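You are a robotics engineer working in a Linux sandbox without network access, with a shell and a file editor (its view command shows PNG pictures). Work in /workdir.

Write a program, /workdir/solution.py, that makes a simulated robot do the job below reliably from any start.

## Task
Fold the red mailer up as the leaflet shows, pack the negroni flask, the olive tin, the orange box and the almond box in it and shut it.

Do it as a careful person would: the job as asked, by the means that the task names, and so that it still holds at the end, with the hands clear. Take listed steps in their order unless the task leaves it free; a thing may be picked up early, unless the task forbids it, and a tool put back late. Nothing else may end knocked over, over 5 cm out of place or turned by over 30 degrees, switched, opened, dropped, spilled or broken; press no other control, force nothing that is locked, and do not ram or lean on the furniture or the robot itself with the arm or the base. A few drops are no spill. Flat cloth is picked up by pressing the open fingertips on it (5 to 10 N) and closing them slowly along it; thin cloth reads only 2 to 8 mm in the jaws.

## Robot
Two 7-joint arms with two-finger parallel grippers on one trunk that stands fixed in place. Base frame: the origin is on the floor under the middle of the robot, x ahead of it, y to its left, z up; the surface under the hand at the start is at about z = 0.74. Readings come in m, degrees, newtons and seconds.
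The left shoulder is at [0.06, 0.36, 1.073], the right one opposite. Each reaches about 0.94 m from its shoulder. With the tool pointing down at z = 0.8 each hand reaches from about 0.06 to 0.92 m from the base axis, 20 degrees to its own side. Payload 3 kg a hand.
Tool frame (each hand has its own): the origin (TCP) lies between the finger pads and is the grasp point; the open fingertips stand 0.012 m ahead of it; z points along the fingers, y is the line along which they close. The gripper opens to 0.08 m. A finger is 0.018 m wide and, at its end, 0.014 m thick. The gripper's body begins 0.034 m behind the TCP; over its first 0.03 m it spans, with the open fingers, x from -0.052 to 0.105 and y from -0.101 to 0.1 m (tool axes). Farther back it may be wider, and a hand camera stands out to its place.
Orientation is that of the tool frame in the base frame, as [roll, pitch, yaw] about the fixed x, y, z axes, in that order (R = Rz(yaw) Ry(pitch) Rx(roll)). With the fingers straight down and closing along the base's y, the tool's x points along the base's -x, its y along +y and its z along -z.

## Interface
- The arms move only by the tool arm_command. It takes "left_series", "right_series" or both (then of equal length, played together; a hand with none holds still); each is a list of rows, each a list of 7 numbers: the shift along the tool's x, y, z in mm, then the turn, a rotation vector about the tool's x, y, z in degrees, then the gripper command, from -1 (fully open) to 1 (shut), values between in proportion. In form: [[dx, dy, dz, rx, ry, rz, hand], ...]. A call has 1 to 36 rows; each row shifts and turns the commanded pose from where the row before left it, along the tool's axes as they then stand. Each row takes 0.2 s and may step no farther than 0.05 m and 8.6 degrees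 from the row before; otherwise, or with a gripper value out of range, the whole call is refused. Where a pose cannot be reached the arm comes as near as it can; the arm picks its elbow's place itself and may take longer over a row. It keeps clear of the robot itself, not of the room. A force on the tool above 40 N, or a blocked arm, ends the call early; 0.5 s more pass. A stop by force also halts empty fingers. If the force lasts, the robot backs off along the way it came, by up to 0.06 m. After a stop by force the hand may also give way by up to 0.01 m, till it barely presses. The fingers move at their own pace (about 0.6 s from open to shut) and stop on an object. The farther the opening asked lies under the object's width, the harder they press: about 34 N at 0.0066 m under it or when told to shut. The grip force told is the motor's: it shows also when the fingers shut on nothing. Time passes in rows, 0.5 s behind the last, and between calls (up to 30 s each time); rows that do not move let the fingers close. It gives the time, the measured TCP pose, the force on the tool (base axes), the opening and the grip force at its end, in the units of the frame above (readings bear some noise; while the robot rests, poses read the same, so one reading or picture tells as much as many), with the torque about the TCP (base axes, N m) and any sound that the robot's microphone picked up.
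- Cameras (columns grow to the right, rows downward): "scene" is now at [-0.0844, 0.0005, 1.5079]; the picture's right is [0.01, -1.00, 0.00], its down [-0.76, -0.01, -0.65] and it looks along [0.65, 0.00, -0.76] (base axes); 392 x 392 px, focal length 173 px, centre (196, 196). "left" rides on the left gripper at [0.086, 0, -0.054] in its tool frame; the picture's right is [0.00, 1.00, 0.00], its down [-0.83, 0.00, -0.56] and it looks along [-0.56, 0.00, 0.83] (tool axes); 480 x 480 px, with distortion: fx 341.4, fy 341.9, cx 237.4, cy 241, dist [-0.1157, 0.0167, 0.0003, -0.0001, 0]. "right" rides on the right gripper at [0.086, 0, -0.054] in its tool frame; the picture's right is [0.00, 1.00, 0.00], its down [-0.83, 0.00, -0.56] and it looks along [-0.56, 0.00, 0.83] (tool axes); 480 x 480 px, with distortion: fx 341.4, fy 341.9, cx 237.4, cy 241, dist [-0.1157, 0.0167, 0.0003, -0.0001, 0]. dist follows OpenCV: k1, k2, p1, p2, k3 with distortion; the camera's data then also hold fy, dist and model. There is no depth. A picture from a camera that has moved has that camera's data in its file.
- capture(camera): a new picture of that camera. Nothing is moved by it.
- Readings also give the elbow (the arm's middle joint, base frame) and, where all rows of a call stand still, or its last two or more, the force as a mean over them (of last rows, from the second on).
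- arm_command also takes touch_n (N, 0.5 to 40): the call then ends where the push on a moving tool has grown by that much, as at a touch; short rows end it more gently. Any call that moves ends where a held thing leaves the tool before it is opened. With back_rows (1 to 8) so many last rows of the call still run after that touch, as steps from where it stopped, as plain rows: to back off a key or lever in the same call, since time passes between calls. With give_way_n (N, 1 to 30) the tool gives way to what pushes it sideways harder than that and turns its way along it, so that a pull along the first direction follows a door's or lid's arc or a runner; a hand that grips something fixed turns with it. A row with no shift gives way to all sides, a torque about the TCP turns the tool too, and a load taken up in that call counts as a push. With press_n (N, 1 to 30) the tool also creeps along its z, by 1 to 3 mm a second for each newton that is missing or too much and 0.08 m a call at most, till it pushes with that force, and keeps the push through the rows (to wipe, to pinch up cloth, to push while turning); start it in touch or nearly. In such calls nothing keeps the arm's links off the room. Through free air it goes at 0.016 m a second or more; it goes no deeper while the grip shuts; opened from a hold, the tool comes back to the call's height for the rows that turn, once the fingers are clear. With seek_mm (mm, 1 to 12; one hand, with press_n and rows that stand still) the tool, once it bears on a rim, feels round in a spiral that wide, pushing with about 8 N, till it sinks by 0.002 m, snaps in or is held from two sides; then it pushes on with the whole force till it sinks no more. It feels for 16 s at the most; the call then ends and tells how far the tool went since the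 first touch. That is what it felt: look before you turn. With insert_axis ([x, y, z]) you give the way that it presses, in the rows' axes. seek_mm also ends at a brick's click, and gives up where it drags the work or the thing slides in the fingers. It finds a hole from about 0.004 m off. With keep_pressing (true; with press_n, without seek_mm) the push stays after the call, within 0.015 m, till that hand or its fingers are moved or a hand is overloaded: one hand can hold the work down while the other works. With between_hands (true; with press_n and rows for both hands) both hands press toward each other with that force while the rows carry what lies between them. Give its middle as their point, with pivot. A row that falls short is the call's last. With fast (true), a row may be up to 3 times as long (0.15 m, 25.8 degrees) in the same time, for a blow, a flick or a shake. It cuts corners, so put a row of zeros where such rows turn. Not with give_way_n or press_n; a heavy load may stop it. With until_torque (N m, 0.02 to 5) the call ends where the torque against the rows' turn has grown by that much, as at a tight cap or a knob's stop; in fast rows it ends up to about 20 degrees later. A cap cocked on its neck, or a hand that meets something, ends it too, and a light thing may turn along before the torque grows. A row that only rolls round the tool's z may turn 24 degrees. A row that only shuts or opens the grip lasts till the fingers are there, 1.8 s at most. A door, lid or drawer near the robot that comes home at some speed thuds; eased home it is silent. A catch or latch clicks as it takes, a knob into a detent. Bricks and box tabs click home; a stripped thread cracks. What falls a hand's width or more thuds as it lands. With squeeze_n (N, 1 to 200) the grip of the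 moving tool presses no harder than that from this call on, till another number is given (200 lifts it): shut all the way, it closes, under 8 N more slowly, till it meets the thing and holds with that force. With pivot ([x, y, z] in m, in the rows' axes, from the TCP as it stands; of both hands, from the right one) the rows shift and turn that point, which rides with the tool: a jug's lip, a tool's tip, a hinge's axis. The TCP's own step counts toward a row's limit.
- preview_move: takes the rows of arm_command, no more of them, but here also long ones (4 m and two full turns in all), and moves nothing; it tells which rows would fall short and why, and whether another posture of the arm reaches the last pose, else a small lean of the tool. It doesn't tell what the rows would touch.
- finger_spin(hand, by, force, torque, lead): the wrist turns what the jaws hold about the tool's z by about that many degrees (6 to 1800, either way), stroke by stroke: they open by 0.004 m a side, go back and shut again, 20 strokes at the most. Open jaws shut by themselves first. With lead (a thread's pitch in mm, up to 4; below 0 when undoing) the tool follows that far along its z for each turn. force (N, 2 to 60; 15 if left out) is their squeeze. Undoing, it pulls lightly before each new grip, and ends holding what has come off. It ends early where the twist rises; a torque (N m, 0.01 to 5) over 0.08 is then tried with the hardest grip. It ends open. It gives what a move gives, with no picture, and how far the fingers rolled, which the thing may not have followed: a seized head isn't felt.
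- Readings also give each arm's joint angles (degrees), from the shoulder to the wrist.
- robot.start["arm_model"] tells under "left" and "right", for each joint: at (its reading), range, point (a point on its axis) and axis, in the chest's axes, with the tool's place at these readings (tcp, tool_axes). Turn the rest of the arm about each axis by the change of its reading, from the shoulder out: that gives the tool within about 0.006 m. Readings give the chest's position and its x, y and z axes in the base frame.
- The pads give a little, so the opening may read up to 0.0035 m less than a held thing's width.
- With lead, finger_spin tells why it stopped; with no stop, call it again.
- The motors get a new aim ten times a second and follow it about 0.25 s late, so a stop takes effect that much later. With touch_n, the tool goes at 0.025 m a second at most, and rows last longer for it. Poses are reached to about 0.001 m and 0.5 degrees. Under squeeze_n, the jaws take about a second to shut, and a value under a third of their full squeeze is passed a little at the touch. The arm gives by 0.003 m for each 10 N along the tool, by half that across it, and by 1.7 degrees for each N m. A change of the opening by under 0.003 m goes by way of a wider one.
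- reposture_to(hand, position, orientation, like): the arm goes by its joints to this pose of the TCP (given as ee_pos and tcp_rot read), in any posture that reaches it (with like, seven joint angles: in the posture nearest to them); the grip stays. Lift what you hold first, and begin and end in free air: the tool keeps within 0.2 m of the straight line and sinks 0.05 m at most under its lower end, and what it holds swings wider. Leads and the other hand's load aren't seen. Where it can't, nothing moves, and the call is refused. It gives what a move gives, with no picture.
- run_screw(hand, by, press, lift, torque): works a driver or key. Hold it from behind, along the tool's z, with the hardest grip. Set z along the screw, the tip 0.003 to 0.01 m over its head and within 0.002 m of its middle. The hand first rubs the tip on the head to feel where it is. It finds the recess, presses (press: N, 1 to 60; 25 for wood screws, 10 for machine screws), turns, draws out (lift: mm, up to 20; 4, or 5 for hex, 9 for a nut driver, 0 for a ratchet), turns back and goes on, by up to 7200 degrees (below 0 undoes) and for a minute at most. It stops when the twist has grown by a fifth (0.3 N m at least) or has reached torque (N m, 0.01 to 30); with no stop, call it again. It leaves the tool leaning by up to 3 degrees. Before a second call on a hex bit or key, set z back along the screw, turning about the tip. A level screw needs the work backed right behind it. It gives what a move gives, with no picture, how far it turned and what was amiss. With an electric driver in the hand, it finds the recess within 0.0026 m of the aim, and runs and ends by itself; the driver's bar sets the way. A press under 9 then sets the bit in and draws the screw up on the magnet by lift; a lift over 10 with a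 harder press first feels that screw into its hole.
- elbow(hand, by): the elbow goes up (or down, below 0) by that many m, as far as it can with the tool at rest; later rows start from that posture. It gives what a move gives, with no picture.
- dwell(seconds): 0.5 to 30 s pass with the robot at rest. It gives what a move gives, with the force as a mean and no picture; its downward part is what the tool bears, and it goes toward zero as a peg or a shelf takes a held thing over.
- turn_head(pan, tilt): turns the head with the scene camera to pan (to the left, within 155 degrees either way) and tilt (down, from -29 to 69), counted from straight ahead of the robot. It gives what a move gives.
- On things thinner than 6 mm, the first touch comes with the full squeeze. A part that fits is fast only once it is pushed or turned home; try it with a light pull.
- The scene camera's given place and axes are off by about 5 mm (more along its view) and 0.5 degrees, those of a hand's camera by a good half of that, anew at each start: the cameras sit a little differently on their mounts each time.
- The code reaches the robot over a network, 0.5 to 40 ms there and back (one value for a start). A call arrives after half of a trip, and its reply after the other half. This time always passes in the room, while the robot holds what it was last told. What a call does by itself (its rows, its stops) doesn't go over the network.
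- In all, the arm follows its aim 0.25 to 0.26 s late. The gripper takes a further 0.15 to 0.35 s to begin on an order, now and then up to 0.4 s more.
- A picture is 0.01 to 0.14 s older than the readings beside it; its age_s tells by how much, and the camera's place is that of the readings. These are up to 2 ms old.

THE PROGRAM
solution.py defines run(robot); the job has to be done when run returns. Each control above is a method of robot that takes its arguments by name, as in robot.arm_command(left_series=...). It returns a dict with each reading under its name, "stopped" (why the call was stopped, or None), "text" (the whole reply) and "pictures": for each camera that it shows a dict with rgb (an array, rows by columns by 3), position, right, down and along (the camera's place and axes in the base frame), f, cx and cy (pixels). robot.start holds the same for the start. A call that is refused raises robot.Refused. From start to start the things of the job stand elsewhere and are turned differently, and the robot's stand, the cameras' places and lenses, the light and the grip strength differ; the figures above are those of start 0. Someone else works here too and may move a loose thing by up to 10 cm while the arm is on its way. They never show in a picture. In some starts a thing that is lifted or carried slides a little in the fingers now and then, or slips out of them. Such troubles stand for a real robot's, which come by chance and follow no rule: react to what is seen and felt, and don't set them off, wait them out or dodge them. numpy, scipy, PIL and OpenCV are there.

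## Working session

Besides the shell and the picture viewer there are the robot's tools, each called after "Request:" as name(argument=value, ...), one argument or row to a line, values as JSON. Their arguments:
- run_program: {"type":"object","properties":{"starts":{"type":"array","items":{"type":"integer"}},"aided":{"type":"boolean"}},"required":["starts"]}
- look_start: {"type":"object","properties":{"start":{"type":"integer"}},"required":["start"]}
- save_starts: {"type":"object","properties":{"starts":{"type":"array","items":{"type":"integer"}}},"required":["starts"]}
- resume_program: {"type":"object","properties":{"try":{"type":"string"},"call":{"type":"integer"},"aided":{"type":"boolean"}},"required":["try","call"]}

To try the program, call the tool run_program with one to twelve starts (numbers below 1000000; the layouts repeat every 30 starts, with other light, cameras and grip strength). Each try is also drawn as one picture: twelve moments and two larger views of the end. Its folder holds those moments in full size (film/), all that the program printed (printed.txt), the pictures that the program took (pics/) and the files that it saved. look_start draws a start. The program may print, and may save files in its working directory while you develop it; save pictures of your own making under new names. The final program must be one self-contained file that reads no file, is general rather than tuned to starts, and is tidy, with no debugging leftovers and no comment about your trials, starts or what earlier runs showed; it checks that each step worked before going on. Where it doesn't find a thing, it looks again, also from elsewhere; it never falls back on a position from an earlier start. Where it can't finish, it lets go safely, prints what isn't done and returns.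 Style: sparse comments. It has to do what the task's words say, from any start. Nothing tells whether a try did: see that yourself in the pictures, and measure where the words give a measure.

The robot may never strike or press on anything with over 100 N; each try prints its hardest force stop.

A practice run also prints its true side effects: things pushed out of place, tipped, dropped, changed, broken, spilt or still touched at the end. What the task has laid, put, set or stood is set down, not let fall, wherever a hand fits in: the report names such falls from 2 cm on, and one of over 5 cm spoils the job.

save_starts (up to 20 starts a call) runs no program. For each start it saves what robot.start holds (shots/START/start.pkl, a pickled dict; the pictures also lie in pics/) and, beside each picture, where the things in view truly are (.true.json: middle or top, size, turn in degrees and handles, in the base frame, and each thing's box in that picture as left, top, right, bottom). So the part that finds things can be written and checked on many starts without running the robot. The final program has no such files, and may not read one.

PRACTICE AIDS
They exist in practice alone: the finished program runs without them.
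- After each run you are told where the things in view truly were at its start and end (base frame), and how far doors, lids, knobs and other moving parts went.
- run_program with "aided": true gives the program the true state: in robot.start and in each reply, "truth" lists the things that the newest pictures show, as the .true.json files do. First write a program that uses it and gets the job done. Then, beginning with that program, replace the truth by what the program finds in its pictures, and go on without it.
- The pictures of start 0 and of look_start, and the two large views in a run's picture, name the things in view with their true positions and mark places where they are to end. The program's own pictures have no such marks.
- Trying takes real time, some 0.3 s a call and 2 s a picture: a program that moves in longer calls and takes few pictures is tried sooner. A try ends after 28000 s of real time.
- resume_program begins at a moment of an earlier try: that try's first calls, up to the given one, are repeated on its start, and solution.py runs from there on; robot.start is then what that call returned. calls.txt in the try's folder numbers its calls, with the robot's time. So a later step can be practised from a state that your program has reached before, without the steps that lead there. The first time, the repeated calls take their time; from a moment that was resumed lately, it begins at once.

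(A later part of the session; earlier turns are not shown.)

View /workdir/dev/all_a.png

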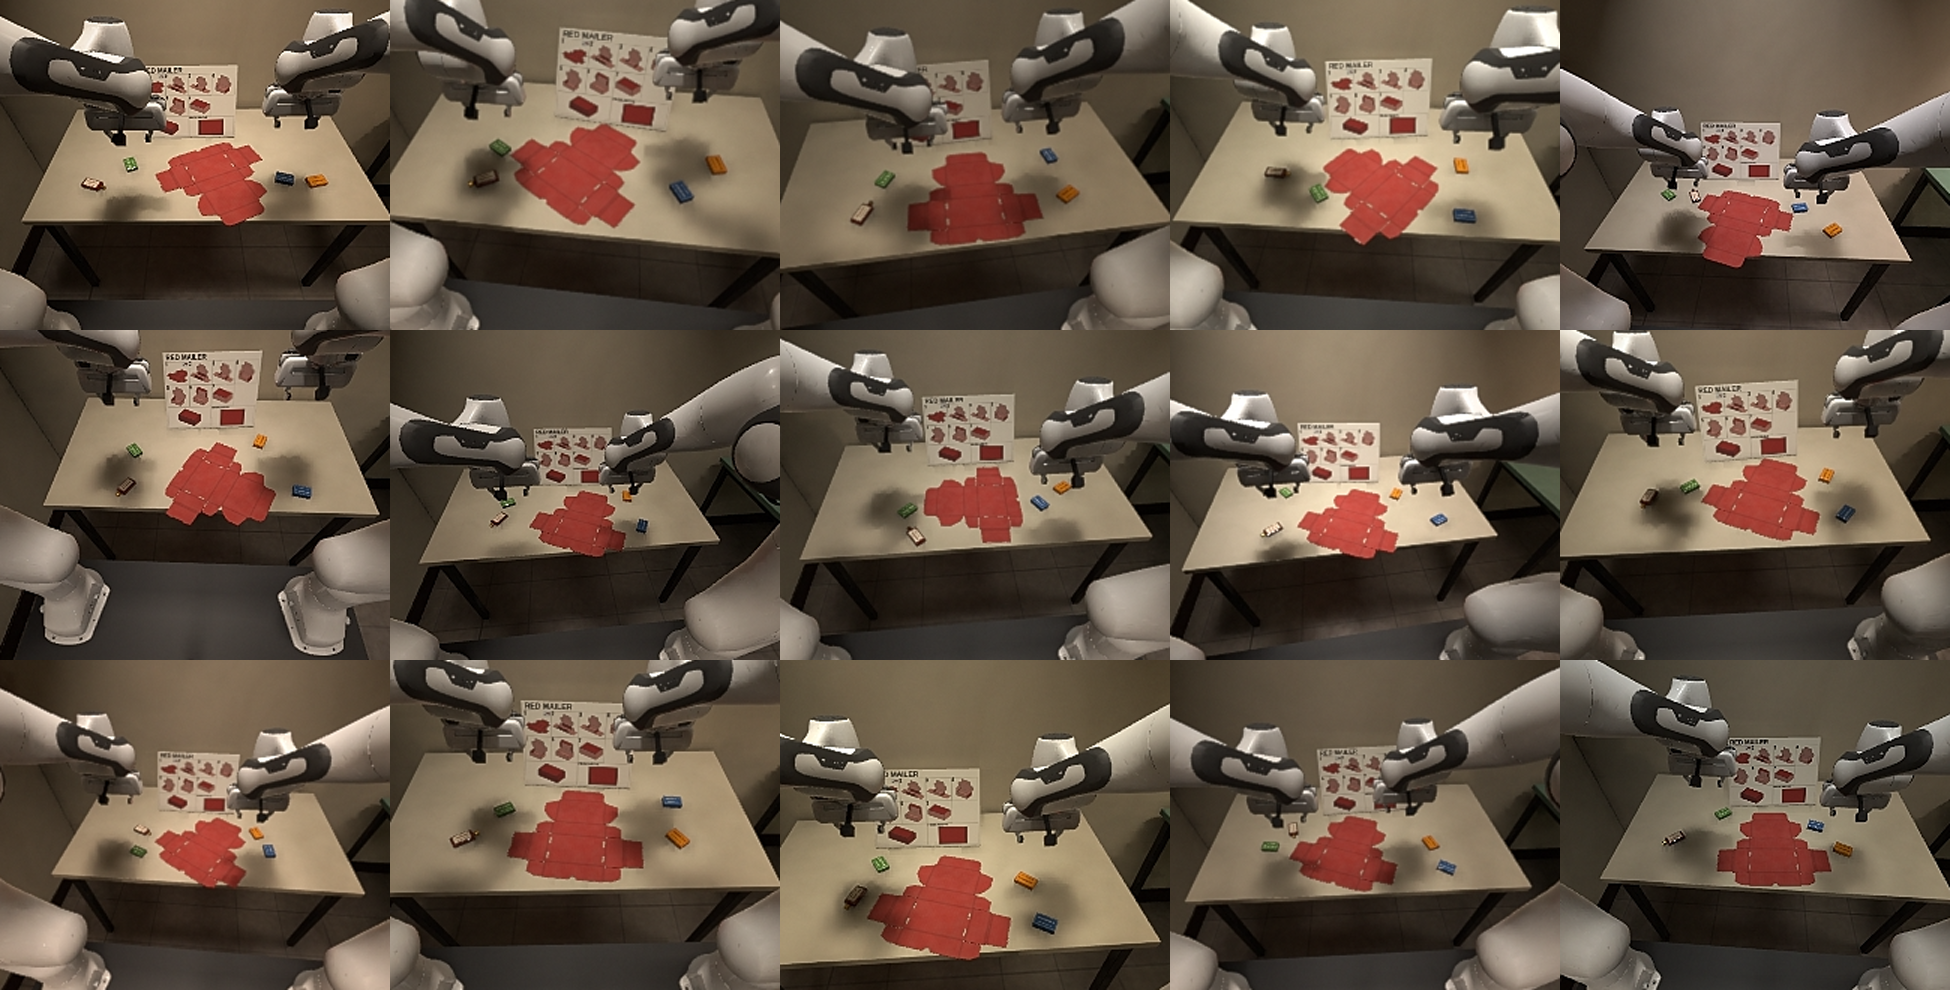

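View /workdir/dev/all_b.png

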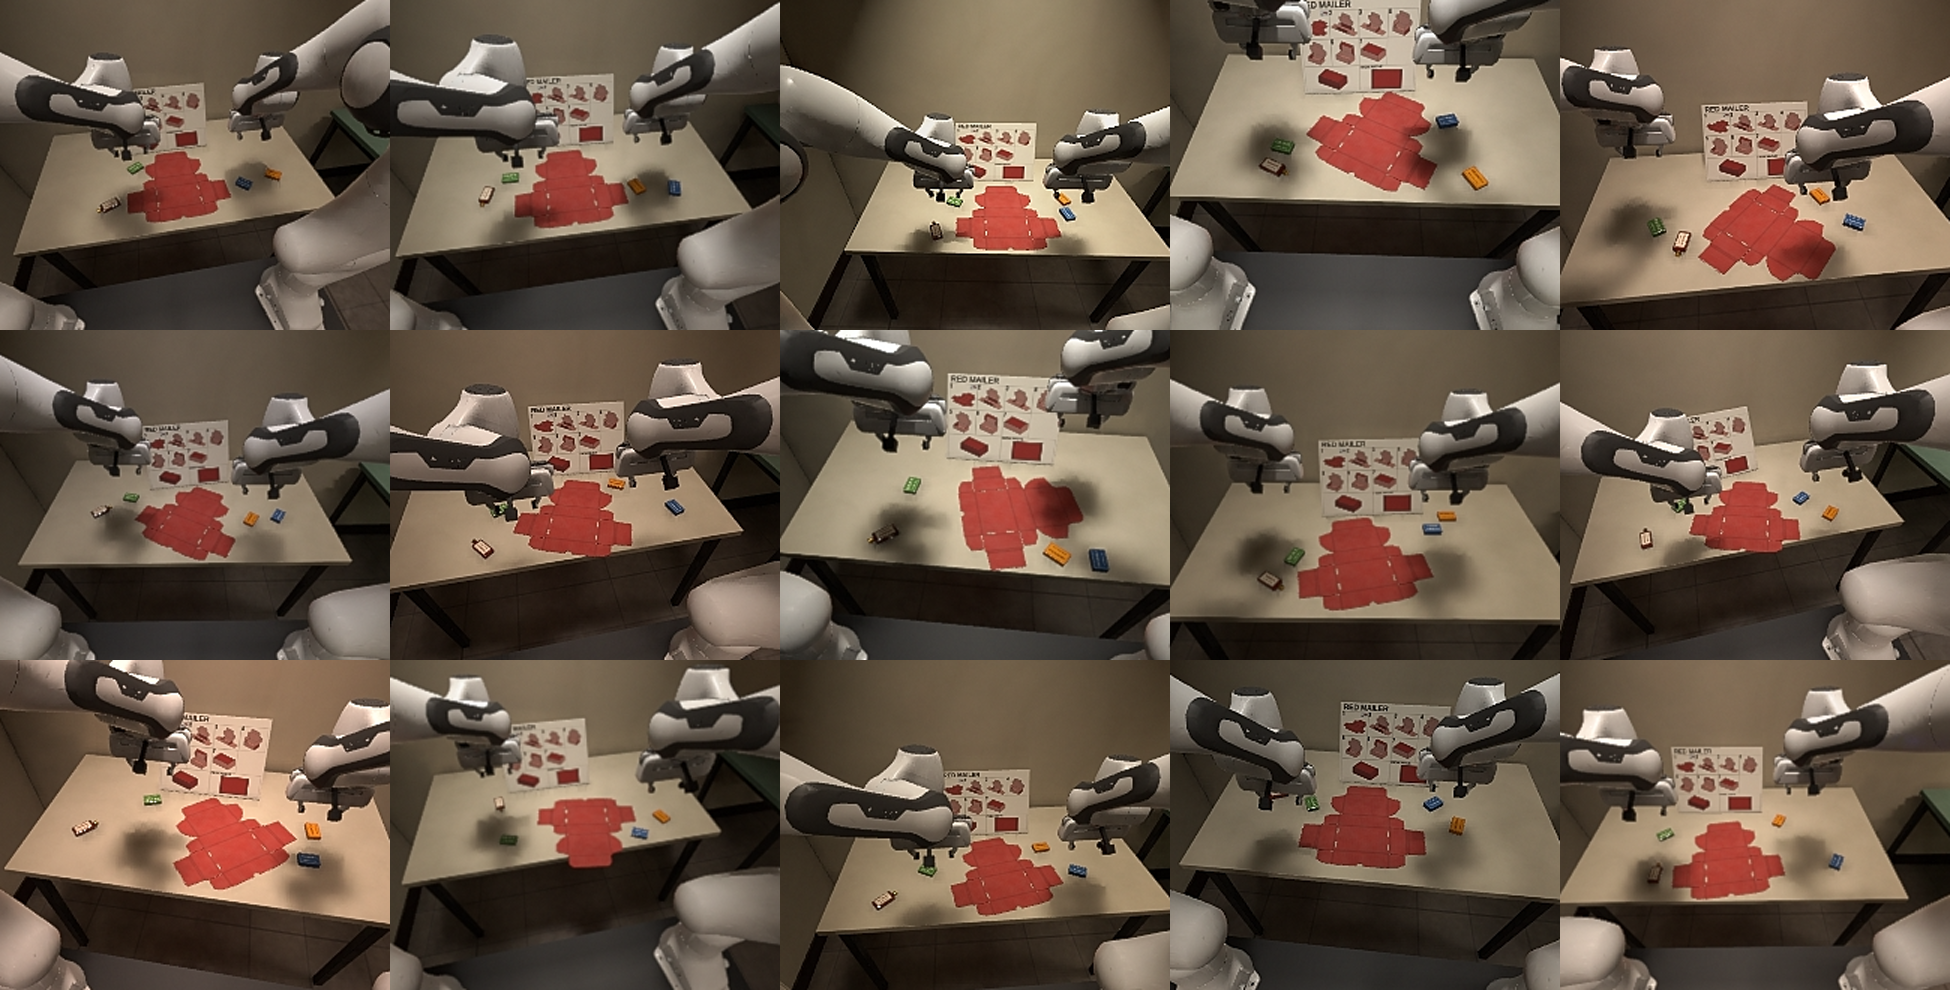

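```bash
cd /workdir; cat > solution.py <<'E'
import numpy as np, cv2, pickle
from scipy.spatial.transform import Rotation as Rot

def pose(r,h):
    return np.array(r[h+'_ee_pos']), Rot.from_euler('xyz',r[h+'_tcp_rot'],degrees=True).as_matrix()
def rows_to(p,R,p1,R1,g,step=0.04,ang=8):
    rv=Rot.from_matrix(R.T@R1).as_rotvec()
    n=int(max(1,np.ceil(np.linalg.norm(p1-p)/step),np.ceil(np.degrees(np.linalg.norm(rv))/ang)))
    out=[]
    for i in range(n):
        Ri=R@Rot.from_rotvec(rv*i/n).as_matrix()
        out.append(list(Ri.T@(p1-p)/n*1000)+list(np.degrees(rv/n))+[g])
    return out
DOWN=np.diag([-1.,1,-1])
def run(robot):
    r=robot.start
    print([k for k in dir(robot) if not k.startswith('_')])
    def go(h,p1,R1,g=-1):
        nonlocal r
        p,R=pose(r,h)
        r=robot.arm_command(**{h+'_series':rows_to(p,R,np.array(p1),R1,g)})
        print(r['text']); print(list(r['pictures']), list(r))
    T={t['name']:t for t in r['truth']}
    c=np.array(T['red mailer']['centre'])
    go('right',[0.45,-0.45,1.05],DOWN)
    Ry=lambda a:Rot.from_euler('y',a,degrees=True).as_matrix()
    go('left',[0.72,-0.03,1.02],Ry(-35)@DOWN)
    robot.capture(camera='left')
    go('left',[0.74,0.05,0.97],Ry(-40)@DOWN)
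    robot.capture(camera='left')
    go('left',[0.74,-0.1,0.97],Ry(-40)@DOWN)
    robot.capture(camera='left')
    go('left',[0.58,-0.05,1.1],Ry(20)@DOWN)
    q=robot.capture(camera='left')
    for t in q['truth']: print(t)
    go('left',[0.5,0.08,0.9],Ry(10)@DOWN)
    robot.capture(camera='left')
    go('left',[0.5,-0.15,0.9],Ry(10)@DOWN)
    robot.capture(camera='left')
E
```

```text
(no output)
```

Request:
run_program(
  starts=[11],
  aided=true,
)

```text
start 11: the program ran to its end; ended at 12 s after 13 calls; force stops 0; side effects: none; picture: runs/004_start11/film.png
truly, at the start (base frame, m): red mailer middle [0.482, -0.016, 0.741], turned -97.0 degrees; negroni flask middle [0.531, 0.361, 0.749], turned -60.0 degrees; red mailer inside top [0.486, -0.017, 0.743], turned -97.0 degrees; olive tin middle [0.663, 0.245, 0.749], turned -61.0 degrees; orange box middle [0.517, -0.364, 0.749], turned -146.0 degrees; almond box middle [0.693, -0.383, 0.75], turned -96.0 degrees; red mailer right back ear middle [0.554, -0.147, 0.741], turned to 0.0 degrees (shut 90.0, open 0.0); red mailer right lid wing middle [0.645, -0.145, 0.741], turned to 0.0 degrees (shut 90.0, open 0.0); red mailer left inner wall middle [0.505, 0.175, 0.741], turned to 0.0 degrees (shut 90.0, open 0.0); red mailer left wall top middle [0.501, 0.143, 0.741], turned to 0.0 degrees (shut 90.0, open 0.0); red mailer right inner wall middle [0.459, -0.208, 0.741], turned to 0.0 degrees (shut 90.0, open 0.0); red mailer right wall top middle [0.463, -0.176, 0.741], turned to 0.0 degrees (shut 90.0, open 0.0); red mailer left back ear middle [0.583, 0.093, 0.741], turned to 0.0 degrees (shut 90.0, open 0.0); red mailer right outer wall middle [0.467, -0.144, 0.741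], turned to -0.0 degrees (shut 90.0, open 0.0); red mailer left outer wall middle [0.497, 0.111, 0.741], turned to -0.0 degrees (shut 90.0, open 0.0); red mailer left lid wing middle [0.67, 0.07, 0.741], turned to 0.0 degrees (shut 90.0, open 0.0)
truly, at the end (base frame, m): red mailer middle [0.482, -0.016, 0.741], turned -97.0 degrees; negroni flask middle [0.531, 0.361, 0.749], turned -60.0 degrees; red mailer inside top [0.486, -0.017, 0.743], turned -97.0 degrees; olive tin middle [0.663, 0.245, 0.749], turned -61.0 degrees; orange box middle [0.517, -0.364, 0.749], turned -146.0 degrees; almond box middle [0.693, -0.383, 0.75], turned -96.0 degrees; red mailer right outer wall middle [0.467, -0.144, 0.741], turned to -0.0 degrees (shut 90.0, open 0.0); red mailer right wall top middle [0.463, -0.176, 0.741], turned to 0.0 degrees (shut 90.0, open 0.0); red mailer right back ear middle [0.554, -0.147, 0.741], turned to 0.0 degrees (shut 90.0, open 0.0); red mailer right inner wall middle [0.459, -0.208, 0.741], turned to 0.0 degrees (shut 90.0, open 0.0); red mailer right front ear middle [0.381, -0.126, 0.741], turned to -0.0 degrees (shut 90.0, open 0.0); red mailer back wall middle [0.57, -0.027, 0.741], turned to -0.0 degrees (shut 90.0, open 0.0); red mailer right lid wing middle [0.645, -0.145, 0.741], turned to 0.0 degrees (shut 90.0, open 0.0); red mailer front wall middle [0.395, -0.006, 0.741], turned to 0.0 degrees (shut 90.0, open 0.0); red mailer lid middle [0.656, -0.037, 0.741], turned to -0.0 degrees (shut 90.0, open 0.0); red mailer left back ear middle [0.583, 0.093, 0.741], turned to 0.0 degrees (shut 90.0, open 0.0)
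truly, parts that move: red mailer right back ear turns from 90 (shut) to 0 (open) degrees: 0 at the start, 0 to 0 on the way, 0 at the end; red mailer right lid wing turns from 90 (shut) to 0 (open) degrees: 0 at the start, 0 to 0 on the way, 0 at the end; red mailer left inner wall turns from 90 (shut) to 0 (open) degrees: 0 at the start, 0 to 0 on the way, 0 at the end; red mailer left wall top turns from 90 (shut) to 0 (open) degrees: 0 at the start, 0 to 0 on the way, 0 at the end; red mailer right inner wall turns from 90 (shut) to 0 (open) degrees: 0 at the start, 0 to 0 on the way, 0 at the end; red mailer right wall top turns from 90 (shut) to 0 (open) degrees: 0 at the start, 0 to 0 on the way, 0 at the end; red mailer left back ear turns from 90 (shut) to 0 (open) degrees: 0 at the start, 0 to 0 on the way, 0 at the end; red mailer right outer wall turns from 90 (shut) to 0 (open) degrees: -0 at the start, -0 to -0 on the way, -0 at the end
0.6
left_ee_pos: [0.4973, 0.0805, 0.9006]
left_tcp_rot: [179.9, -10.4, -179.8]
left_contact_force: [-1.7, -0.5, 0.1]
left_moment: [-0.02, -0.02, -0.02]
left_grip_width: 0.0798
left_grasp_force: 0.1
left_joint angles: [16.4, 14.2, 15.0, 126.5, 2.2, 48.7, 29.9]
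left_elbow: [0.203, 0.294, 1.3585]
right_ee_pos: [0.4506, -0.4496, 1.0499]
right_tcp_rot: [180.0, 0.0, -180.0]
right_contact_force: [-0.2, 0.0, -0.9]
right_moment: [0.01, -0.03, 0.0]
right_grip_width: 0.08
right_grasp_force: 0.1
right_joint angles: [-2.2, -24.6, -10.2, 146.9, -5.0, 57.5, -8.9]
right_elbow: [0.0017, -0.3717, 1.396]
left joints allow a turn about the tool's z of: [280.0, -90.0]
chest position: [-0.0002, 0.0, 1.073]
chest axes: [[1.0, 0.0001, 0.0002], [-0.0001, 1.0, 0.0001], [-0.0002, -0.0001, 1.0]]
head pan, tilt: [-1.6, 52.9]
[] ['stopped', 'text', 'clock', 'left_ee_pos', 'left_tcp_rot', 'left_contact_force', 'left_moment', 'left_grip_width', 'left_grasp_force', 'left_joint angles', 'left_elbow', 'right_ee_pos', 'right_tcp_rot', 'right_contact_force', 'right_moment', 'right_grip_width', 'right_grasp_force', 'right_joint angles', 'right_elbow', "left joints allow a turn about the tool's z of", 'chest position', 'chest axes', 'head pan, tilt', 'truth', 'pictures']
clock: 12.3
left_ee_pos: [0.5004, -0.1511, 0.8983]
left_tcp_rot: [179.7, -10.2, -179.7]
left_contact_force: [-0.9, 0.2, -0.3]
left_moment: [0.0, 0.02, 0.01]
left_grip_width: 0.0798
left_grasp_force: 0.1
left_joint angles: [33.5, 38.1, 17.2, 89.8, -3.6, 60.5, 50.2]
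left_elbow: [0.2587, 0.1989, 1.2743]
right_ee_pos: [0.4508, -0.4493, 1.0499]
right_tcp_rot: [180.0, 0.0, -179.9]
right_contact_force: [-0.2, 0.7, 0.0]
right_moment: [-0.03, 0.03, 0.02]
right_grip_width: 0.08
right_grasp_force: 0.1
right_joint angles: [-2.3, -24.7, -10.2, 146.9, -5.1, 57.5, -8.9]
right_elbow: [0.0008, -0.3717, 1.3943]
left joints allow a turn about the tool's z of: [280.0, -80.0]
chest position: [-0.0, 0.0003, 1.073]
chest axes: [[1.0, 0.0, 0.0], [0.0, 1.0, -0.0001], [0.0, 0.0001, 1.0]]
head pan, tilt: [-1.6, 52.9]
[] ['stopped', 'text', 'clock', 'left_ee_pos', 'left_tcp_rot', 'left_contact_force', 'left_moment', 'left_grip_width', 'left_grasp_force', 'left_joint angles', 'left_elbow', 'right_ee_pos', 'right_tcp_rot', 'right_contact_force', 'right_moment', 'right_grip_width', 'right_grasp_force', 'right_joint angles', 'right_elbow', "left joints allow a turn about the tool's z of", 'chest position', 'chest axes', 'head pan, tilt', 'truth', 'pictures']
```

```bash
cd /workdir/runs/004_start11; ls . pics film; cat calls.txt; head -60 printed.txt; grep name printed.txt
```

```text
.:
calls.txt
film
film.png
pics
printed.txt
solution.py

film:
00_0s.png
01_0s.png
02_5s.png
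03_5s.png
04_5s.png
05_5s.png
06_11s.png
07_11s.png
08_11s.png
09_11s.png
10_12s.png
11_12s.png

pics:
000_left.json
000_left.png
000_right.json
000_right.png
000_scene.json
000_scene.png
003_left.json
003_left.png
006_left.json
006_left.png
008_left.json
008_left.png
010_left.json
010_left.png
013_left.json
013_left.png
015_left.json
015_left.png
1 2.0 s arm_command
2 3.9 s arm_command
3 3.9 s capture
4 5.0 s arm_command
5 5.1 s capture
6 6.5 s arm_command
7 6.5 s capture
8 8.6 s arm_command
9 8.6 s capture
10 10.6 s arm_command
11 10.6 s capture
12 12.3 s arm_command
13 12.3 s capture
['Refused', 'start']
clock: 2.0
left_ee_pos: [0.5856, 0.2124, 1.0312]
left_tcp_rot: [-180.0, -0.1, -180.0]
left_contact_force: [-0.9, 0.2, -0.6]
left_moment: [0.0, 0.02, 0.02]
left_grip_width: 0.0798
left_grasp_force: 0.1
left_joint angles: [10.7, 2.1, 5.1, 122.1, -0.2, 55.9, 15.9]
left_elbow: [0.1513, 0.3349, 1.3866]
right_ee_pos: [0.4504, -0.4503, 1.0498]
right_tcp_rot: [179.8, 0.1, -179.9]
right_contact_force: [-0.5, -0.7, -0.4]
right_moment: [-0.01, -0.09, -0.02]
right_grip_width: 0.08
right_grasp_force: 0.0
right_joint angles: [-2.2, -24.7, -10.4, 147.1, -4.9, 57.3, -9.2]
right_elbow: [-0.0001, -0.3757, 1.3952]
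right joints allow a turn about the tool's z of: [180.0, -240.0]
chest position: [0.0001, 0.0002, 1.073]
chest axes: [[1.0, 0.0, -0.0001], [0.0, 1.0, -0.0001], [0.0001, 0.0001, 1.0]]
head pan, tilt: [-1.6, 52.9]
[] ['stopped', 'text', 'clock', 'left_ee_pos', 'left_tcp_rot', 'left_contact_force', 'left_moment', 'left_grip_width', 'left_grasp_force', 'left_joint angles', 'left_elbow', 'right_ee_pos', 'right_tcp_rot', 'right_contact_force', 'right_moment', 'right_grip_width', 'right_grasp_force', 'right_joint angles', 'right_elbow', "right joints allow a turn about the tool's z of", 'chest position', 'chest axes', 'head pan, tilt', 'truth', 'pictures']
clock: 3.9
left_ee_pos: [0.7191, -0.0283, 1.0205]
left_tcp_rot: [179.6, 34.9, -179.9]
left_contact_force: [-0.5, -1.1, 0.4]
left_moment: [-0.02, 0.02, -0.04]
left_grip_width: 0.0798
left_grasp_force: 0.0
left_joint angles: [31.9, 29.6, 0.1, 93.8, -36.4, 31.5, 59.4]
left_elbow: [0.2553, 0.2405, 1.3068]
right_ee_pos: [0.4507, -0.4498, 1.0502]
right_tcp_rot: [180.0, 0.0, -179.9]
right_contact_force: [0.0, -0.1, -0.4]
right_moment: [-0.01, -0.02, 0.03]
right_grip_width: 0.08
right_grasp_force: 0.0
right_joint angles: [-2.3, -24.7, -10.2, 147.0, -5.1, 57.4, -8.9]
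right_elbow: [-0.0001, -0.3725, 1.3939]
left joints allow a turn about the tool's z of: [280.0, -110.0]
chest position: [-0.0001, 0.0003, 1.073]
chest axes: [[1.0, 0.0, 0.0001], [0.0, 1.0, -0.0002], [-0.0001, 0.0002, 1.0]]
head pan, tilt: [-1.6, 52.9]
[] ['stopped', 'text', 'clock', 'left_ee_pos', 'left_tcp_rot', 'left_contact_force', 'left_moment', 'left_grip_width', 'left_grasp_force', 'left_joint angles', 'left_elbow', 'right_ee_pos', 'right_tcp_rot', 'right_contact_force', 'right_moment', 'right_grip_width', 'right_grasp_force', 'right_joint angles', 'right_elbow', "left joints allow a turn about the tool's z of", 'chest position', 'chest axes', 'head pan, tilt', 'truth', 'pictures']
clock: 5.0
left_ee_pos: [0.7415, 0.0477, 0.9703]
left_tcp_rot: [-179.5, 40.2, 179.9]
left_contact_force: [0.3, 0.5, -0.3]
left_moment: [-0.02, -0.01, 0.06]
left_grip_width: 0.0798
left_grasp_force: 0.0
left_joint angles: [30.9, 30.7, -8.7, 102.0, -47.0, 14.8, 67.0]
left_elbow: [0.2653, 0.2513, 1.3026]
right_ee_pos: [0.4507, -0.4499, 1.0501]
right_tcp_rot: [180.0, 0.0, -179.9]
right_contact_force: [-0.3, -0.3, -0.3]
right_moment: [0.02, 0.02, 0.0]
right_grip_width: 0.08
right_grasp_force: 0.0
{'name': 'red mailer', 'centre': [0.482, -0.016, 0.741], 'size': [0.196, 0.118, 0.003], 'yaw': -97.0, 'tilt': 0, 'foot_top_z': [0.74, 0.743]}
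{'name': 'negroni flask', 'centre': [0.531, 0.361, 0.749], 'size': [0.095, 0.044, 0.019], 'yaw': -60.0, 'tilt': 0, 'foot_top_z': [0.74, 0.759]}
{'name': 'red mailer inside', 'top': [0.486, -0.017, 0.743], 'size': [0.152, 0.091], 'yaw': -97.0}
{'name': 'olive tin', 'centre': [0.663, 0.245, 0.749], 'size': [0.07, 0.046, 0.019], 'yaw': -61.0, 'tilt': 0, 'foot_top_z': [0.74, 0.759]}
{'name': 'orange box', 'centre': [0.517, -0.364, 0.749], 'size': [0.07, 0.046, 0.018], 'yaw': -146.0, 'tilt': 0, 'foot_top_z': [0.74, 0.758]}
{'name': 'almond box', 'centre': [0.693, -0.383, 0.75], 'size': [0.068, 0.044, 0.02], 'yaw': -96.0, 'tilt': 0, 'foot_top_z': [0.74, 0.76]}
{'name': 'red mailer back wall', 'centre': [0.57, -0.027, 0.741], 'moves': 'turns', 'axis': [-0.12, -0.99, 0.0], 'pivot': [0.541, -0.023, 0.741], 'now': -0.0, 'shut_open': [90.0, 0.0]}
{'name': 'red mailer lid', 'centre': [0.656, -0.037, 0.741], 'moves': 'turns', 'axis': [-0.12, -0.99, 0.0], 'pivot': [0.599, -0.031, 0.741], 'now': -0.0, 'shut_open': [90.0, 0.0]}
{'name': 'red mailer right back ear', 'centre': [0.554, -0.147, 0.741], 'handles': [[0.548, -0.167, 0.741]], 'moves': 'turns', 'axis': [-0.99, 0.12, 0.0], 'pivot': [0.559, -0.121, 0.741], 'now': 0.0, 'shut_open': [90.0, 0.0]}
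{'name': 'red mailer right lid wing', 'centre': [0.645, -0.145, 0.741], 'handles': [[0.654, -0.167, 0.741]], 'moves': 'turns', 'axis': [-0.99, 0.12, 0.0], 'pivot': [0.644, -0.124, 0.741], 'now': 0.0, 'shut_open': [90.0, 0.0]}
{'name': 'red mailer right outer wall', 'centre': [0.467, -0.144, 0.741], 'moves': 'turns', 'axis': [-0.99, 0.12, 0.0], 'pivot': [0.47, -0.114, 0.741], 'now': -0.0, 'shut_open': [90.0, 0.0]}
{'name': 'red mailer left back ear', 'centre': [0.583, 0.093, 0.741], 'handles': [[0.582, 0.115, 0.741]], 'moves': 'turns', 'axis': [0.99, -0.12, 0.0], 'pivot': [0.582, 0.067, 0.741], 'now': 0.0, 'shut_open': [90.0, 0.0]}
{'name': 'red mailer left lid wing', 'centre': [0.67, 0.07, 0.741], 'handles': [[0.685, 0.089, 0.741]], 'moves': 'turns', 'axis': [0.99, -0.12, 0.0], 'pivot': [0.665, 0.049, 0.741], 'now': 0.0, 'shut_open': [90.0, 0.0]}
{'name': 'red mailer right inner wall', 'centre': [0.459, -0.208, 0.741], 'handles': [[0.457, -0.229, 0.741]], 'moves': 'turns', 'axis': [-0.99, 0.12, 0.0], 'pivot': [0.463, -0.179, 0.741], 'now': 0.0, 'shut_open': [90.0, 0.0]}
{'name': 'red mailer tuck flap', 'centre': [0.739, -0.047, 0.741], 'handles': [[0.757, -0.049, 0.741]], 'moves': 'turns', 'axis': [-0.12, -0.99, 0.0], 'pivot': [0.713, -0.044, 0.741], 'now': -0.0, 'shut_open': [90.0, 0.0]}
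{'name': 'red mailer right wall top', 'centre': [0.463, -0.176, 0.741], 'moves': 'turns', 'axis': [-0.99, 0.12, 0.0], 'pivot': [0.463, -0.173, 0.741], 'now': 0.0, 'shut_open': [90.0, 0.0]}
```

View /workdir/runs/004_start11/pics/003_left.png

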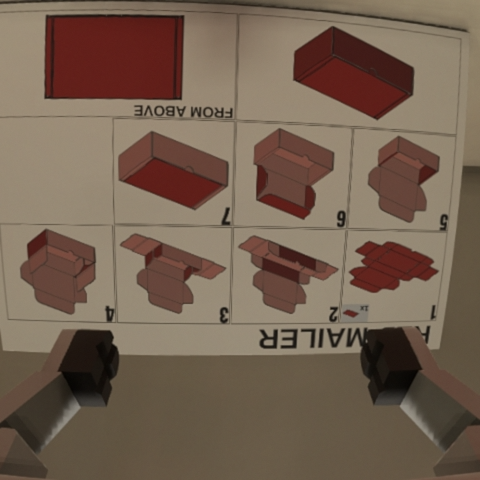

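```bash
cd /workdir/runs/004_start11; python3 -c "
import cv2,numpy as np
a=[cv2.imread(f'pics/{n}_left.png') for n in ['006','008']]
a=[cv2.resize(cv2.rotate(i,cv2.ROTATE_180),None,fx=2,fy=2,interpolation=cv2.INTER_CUBIC) for i in a]
cv2.imwrite('/workdir/dev/v.png',np.hstack(a))
a=[cv2.imread(f'pics/{n}_left.png') for n in ['010','013','015']]
a=[cv2.resize(cv2.rotate(i,cv2.ROTATE_180),None,fx=1.4,fy=1.4,interpolation=cv2.INTER_CUBIC) for i in a]
cv2.imwrite('/workdir/dev/v2.png',np.hstack(a))
"
```

```text
(no output)
```

View /workdir/dev/v.png

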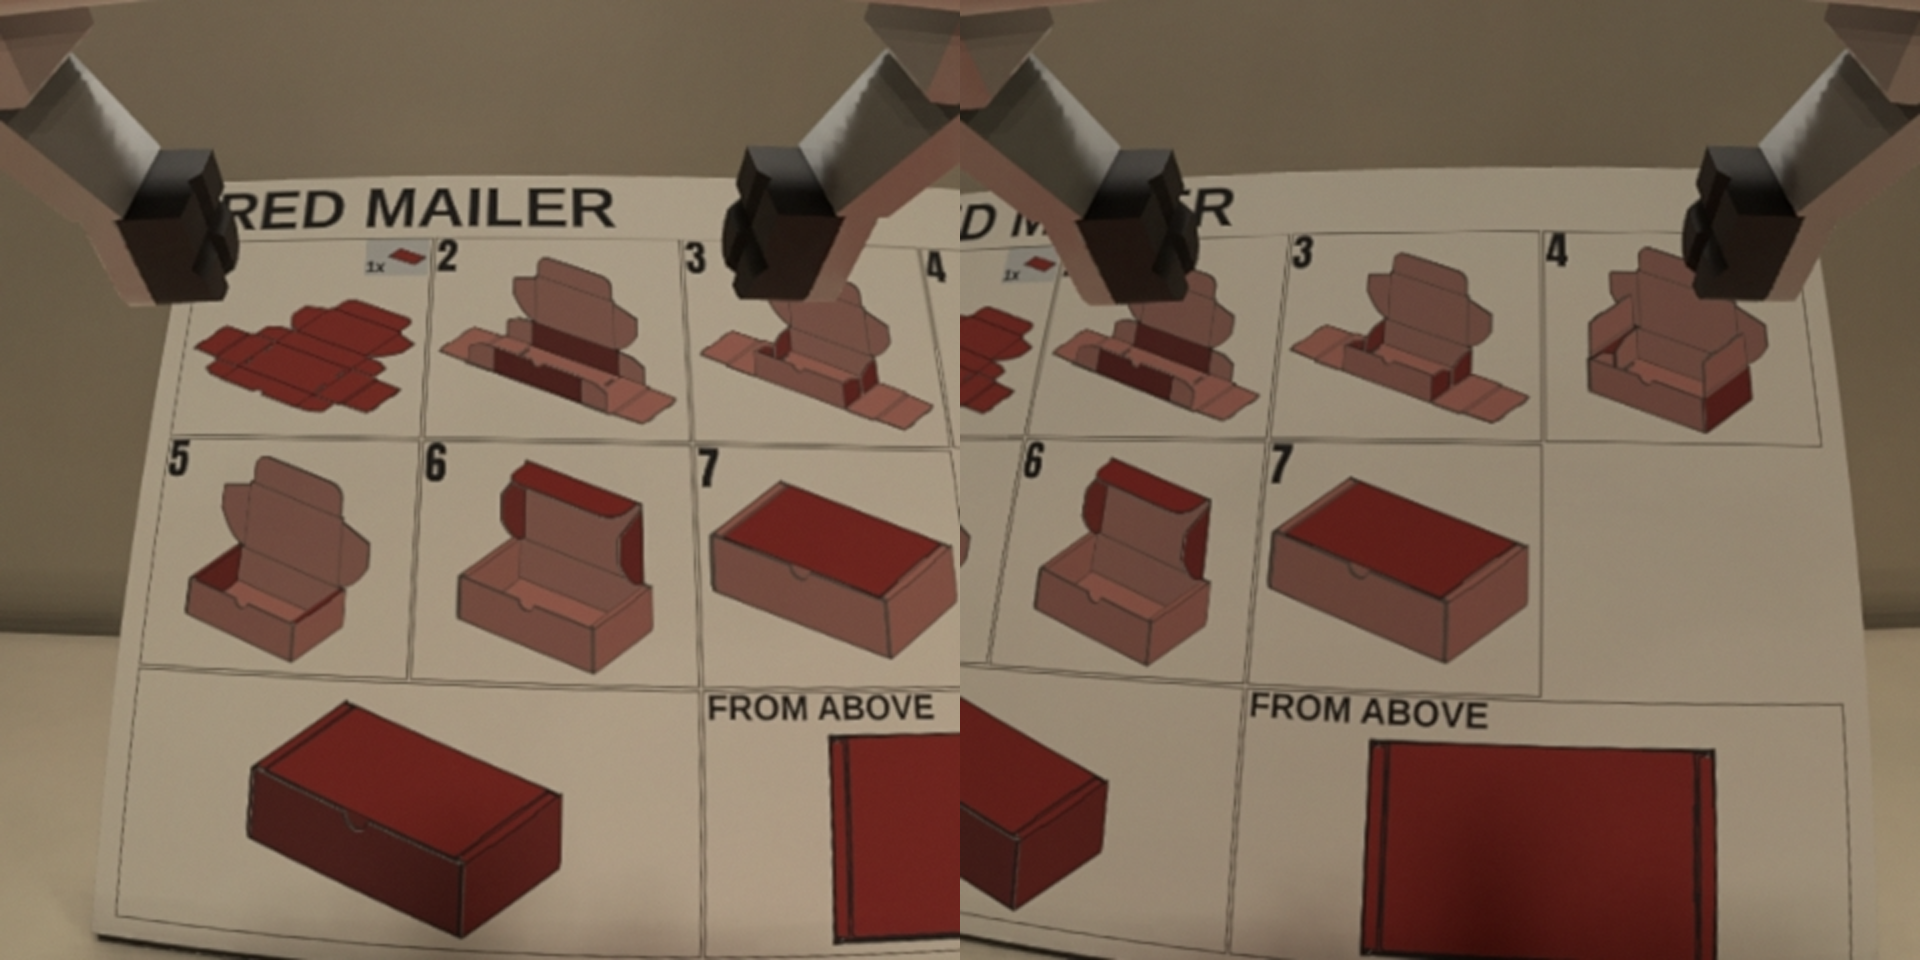

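View /workdir/dev/v2.png

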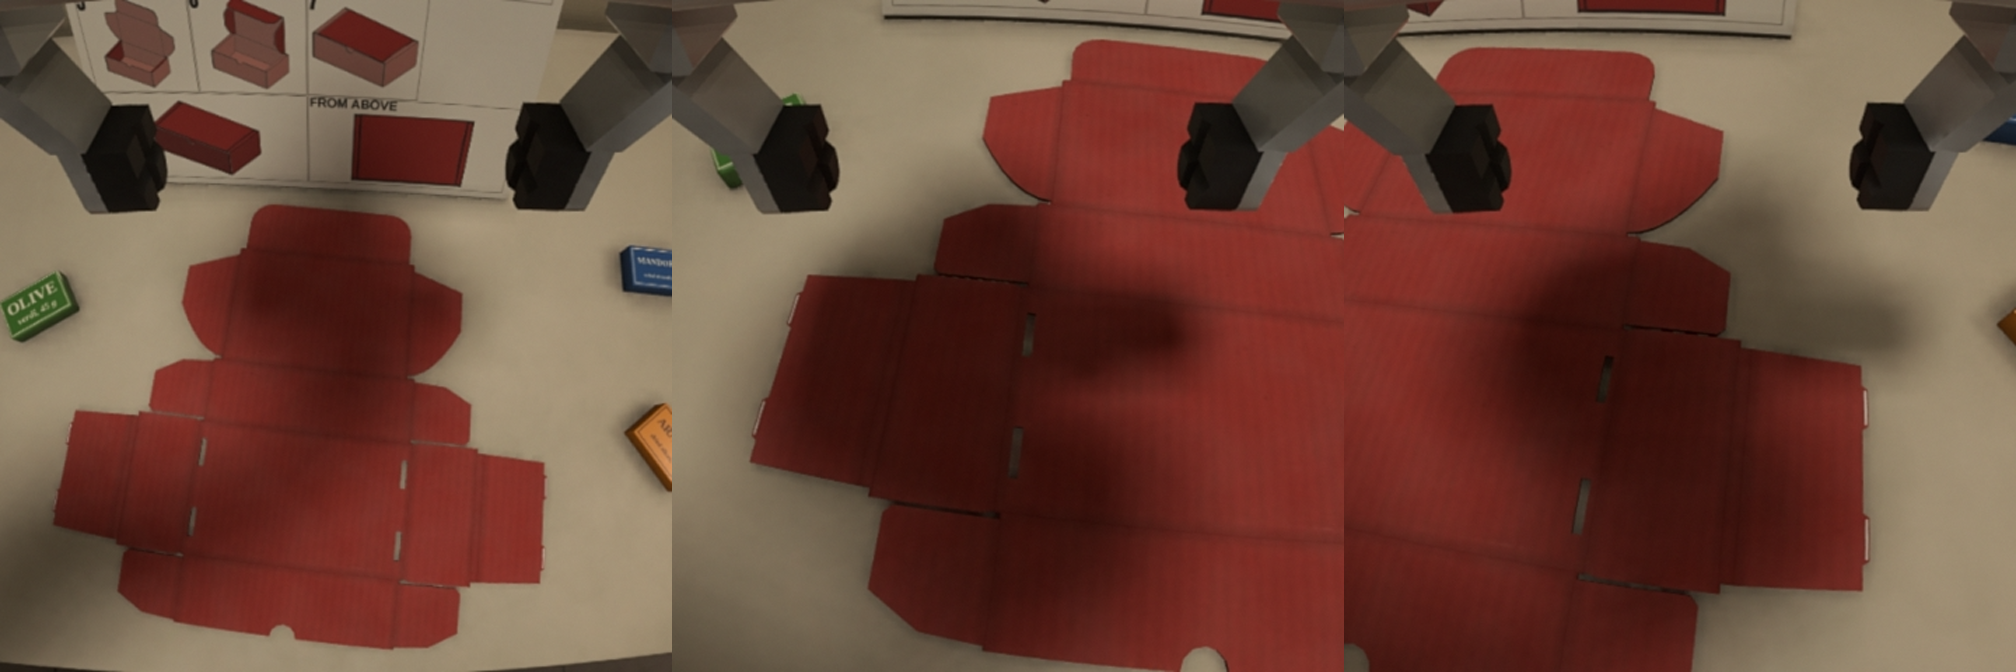

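View /workdir/runs/004_start11/film.png

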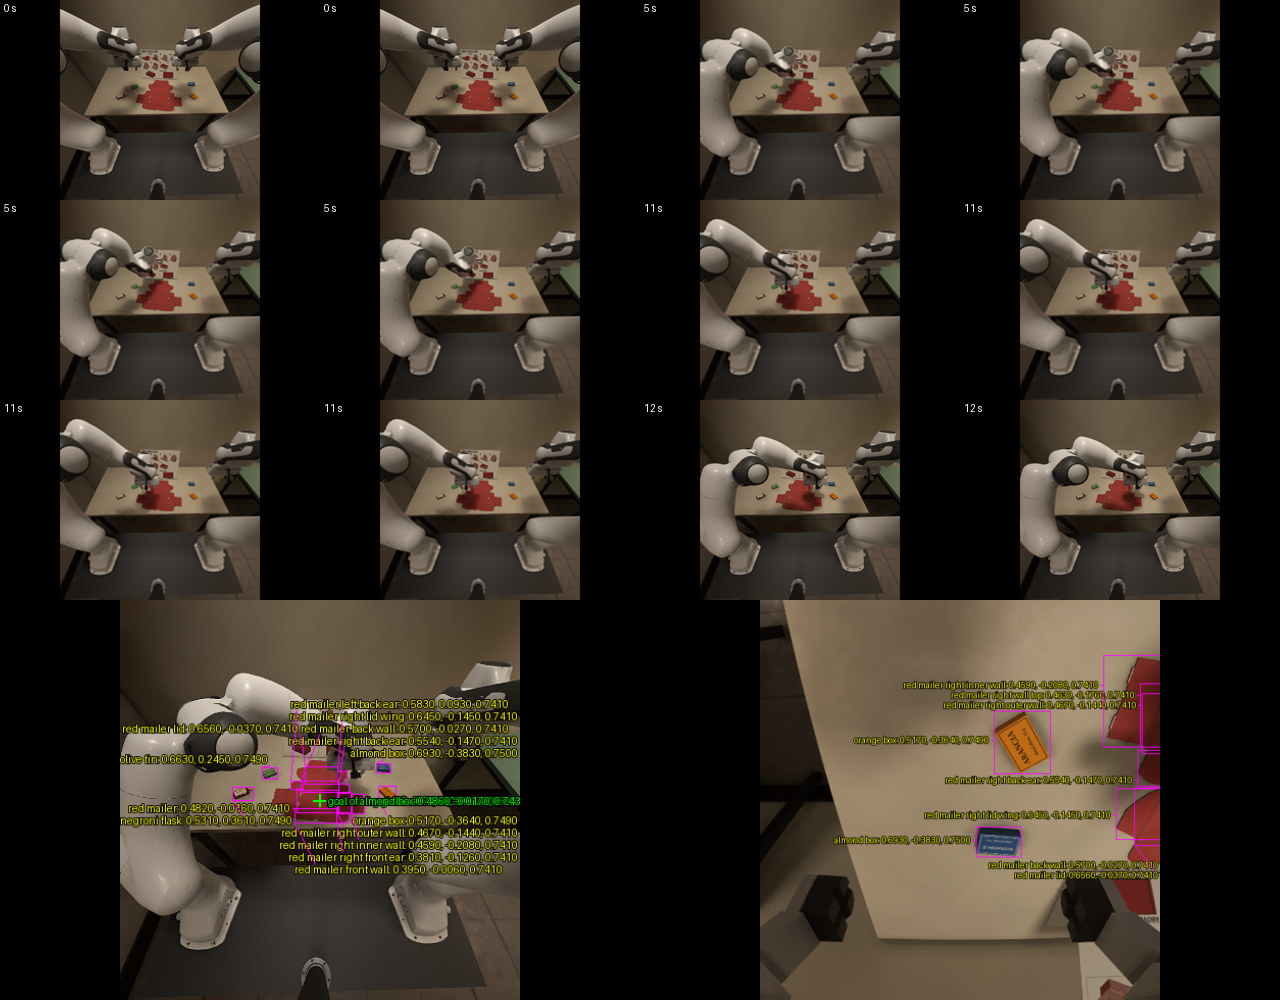

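```bash
cd /workdir; cat > dev/rect.py <<'E'
import json,pickle,numpy as np,cv2
def project(cam,P):
    d=P-np.array(cam['position'])
    z=d@np.array(cam['along']); x=d@np.array(cam['right'])/z; y=d@np.array(cam['down'])/z
    if 'dist' in cam:
        k1,k2,p1,p2,k3=cam['dist']; r2=x*x+y*y; s=1+k1*r2+k2*r2*r2+k3*r2**3
        x,y=x*s+2*p1*x*y+p2*(r2+2*x*x), y*s+p1*(r2+2*y*y)+2*p2*x*y
    return np.stack([cam['f']*x+cam['cx'],cam.get('fy',cam['f'])*y+cam['cy']],-1)
if __name__=='__main__':
    d='runs/004_start11/pics/010_left'
    cam=json.load(open(d+'.json')); im=cv2.imread(d+'.png')
    a=np.radians(-97); X=np.array([np.cos(a),np.sin(a),0]);Y=np.array([-np.sin(a),np.cos(a),0]);c=np.array([0.482,-0.016,0.742])
    k=3
    xs=np.arange(-240*k,240*k)/k/1000; ys=np.arange(300*k,-130*k,-1)/k/1000
    P=c+xs[None,:,None]*X+ys[:,None,None]*Y
    uv=project(cam,P).astype(np.float32)
    o=cv2.remap(im,uv[...,0],uv[...,1],cv2.INTER_CUBIC)
    o=np.clip(o*1.6,0,255).astype(np.uint8)
    for x in range(-240,240,20):
        cv2.putText(o,str(x),((x+240)*k-10,12),0,0.4,(255,255,255))
        for y in range(-120,300,20): cv2.circle(o,((x+240)*k,(300-y)*k),1,(255,255,0),-1)
    for y in range(-120,300,20): cv2.putText(o,str(y),(0,(300-y)*k+4),0,0.4,(255,255,255))
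    cv2.imwrite('dev/v.png',o)
E
python3 dev/rect.py; python3 -c "
import cv2;print(cv2.imread('runs/004_start11/film/11_12s.png').shape)"
```

```text
(400, 640, 3)
```

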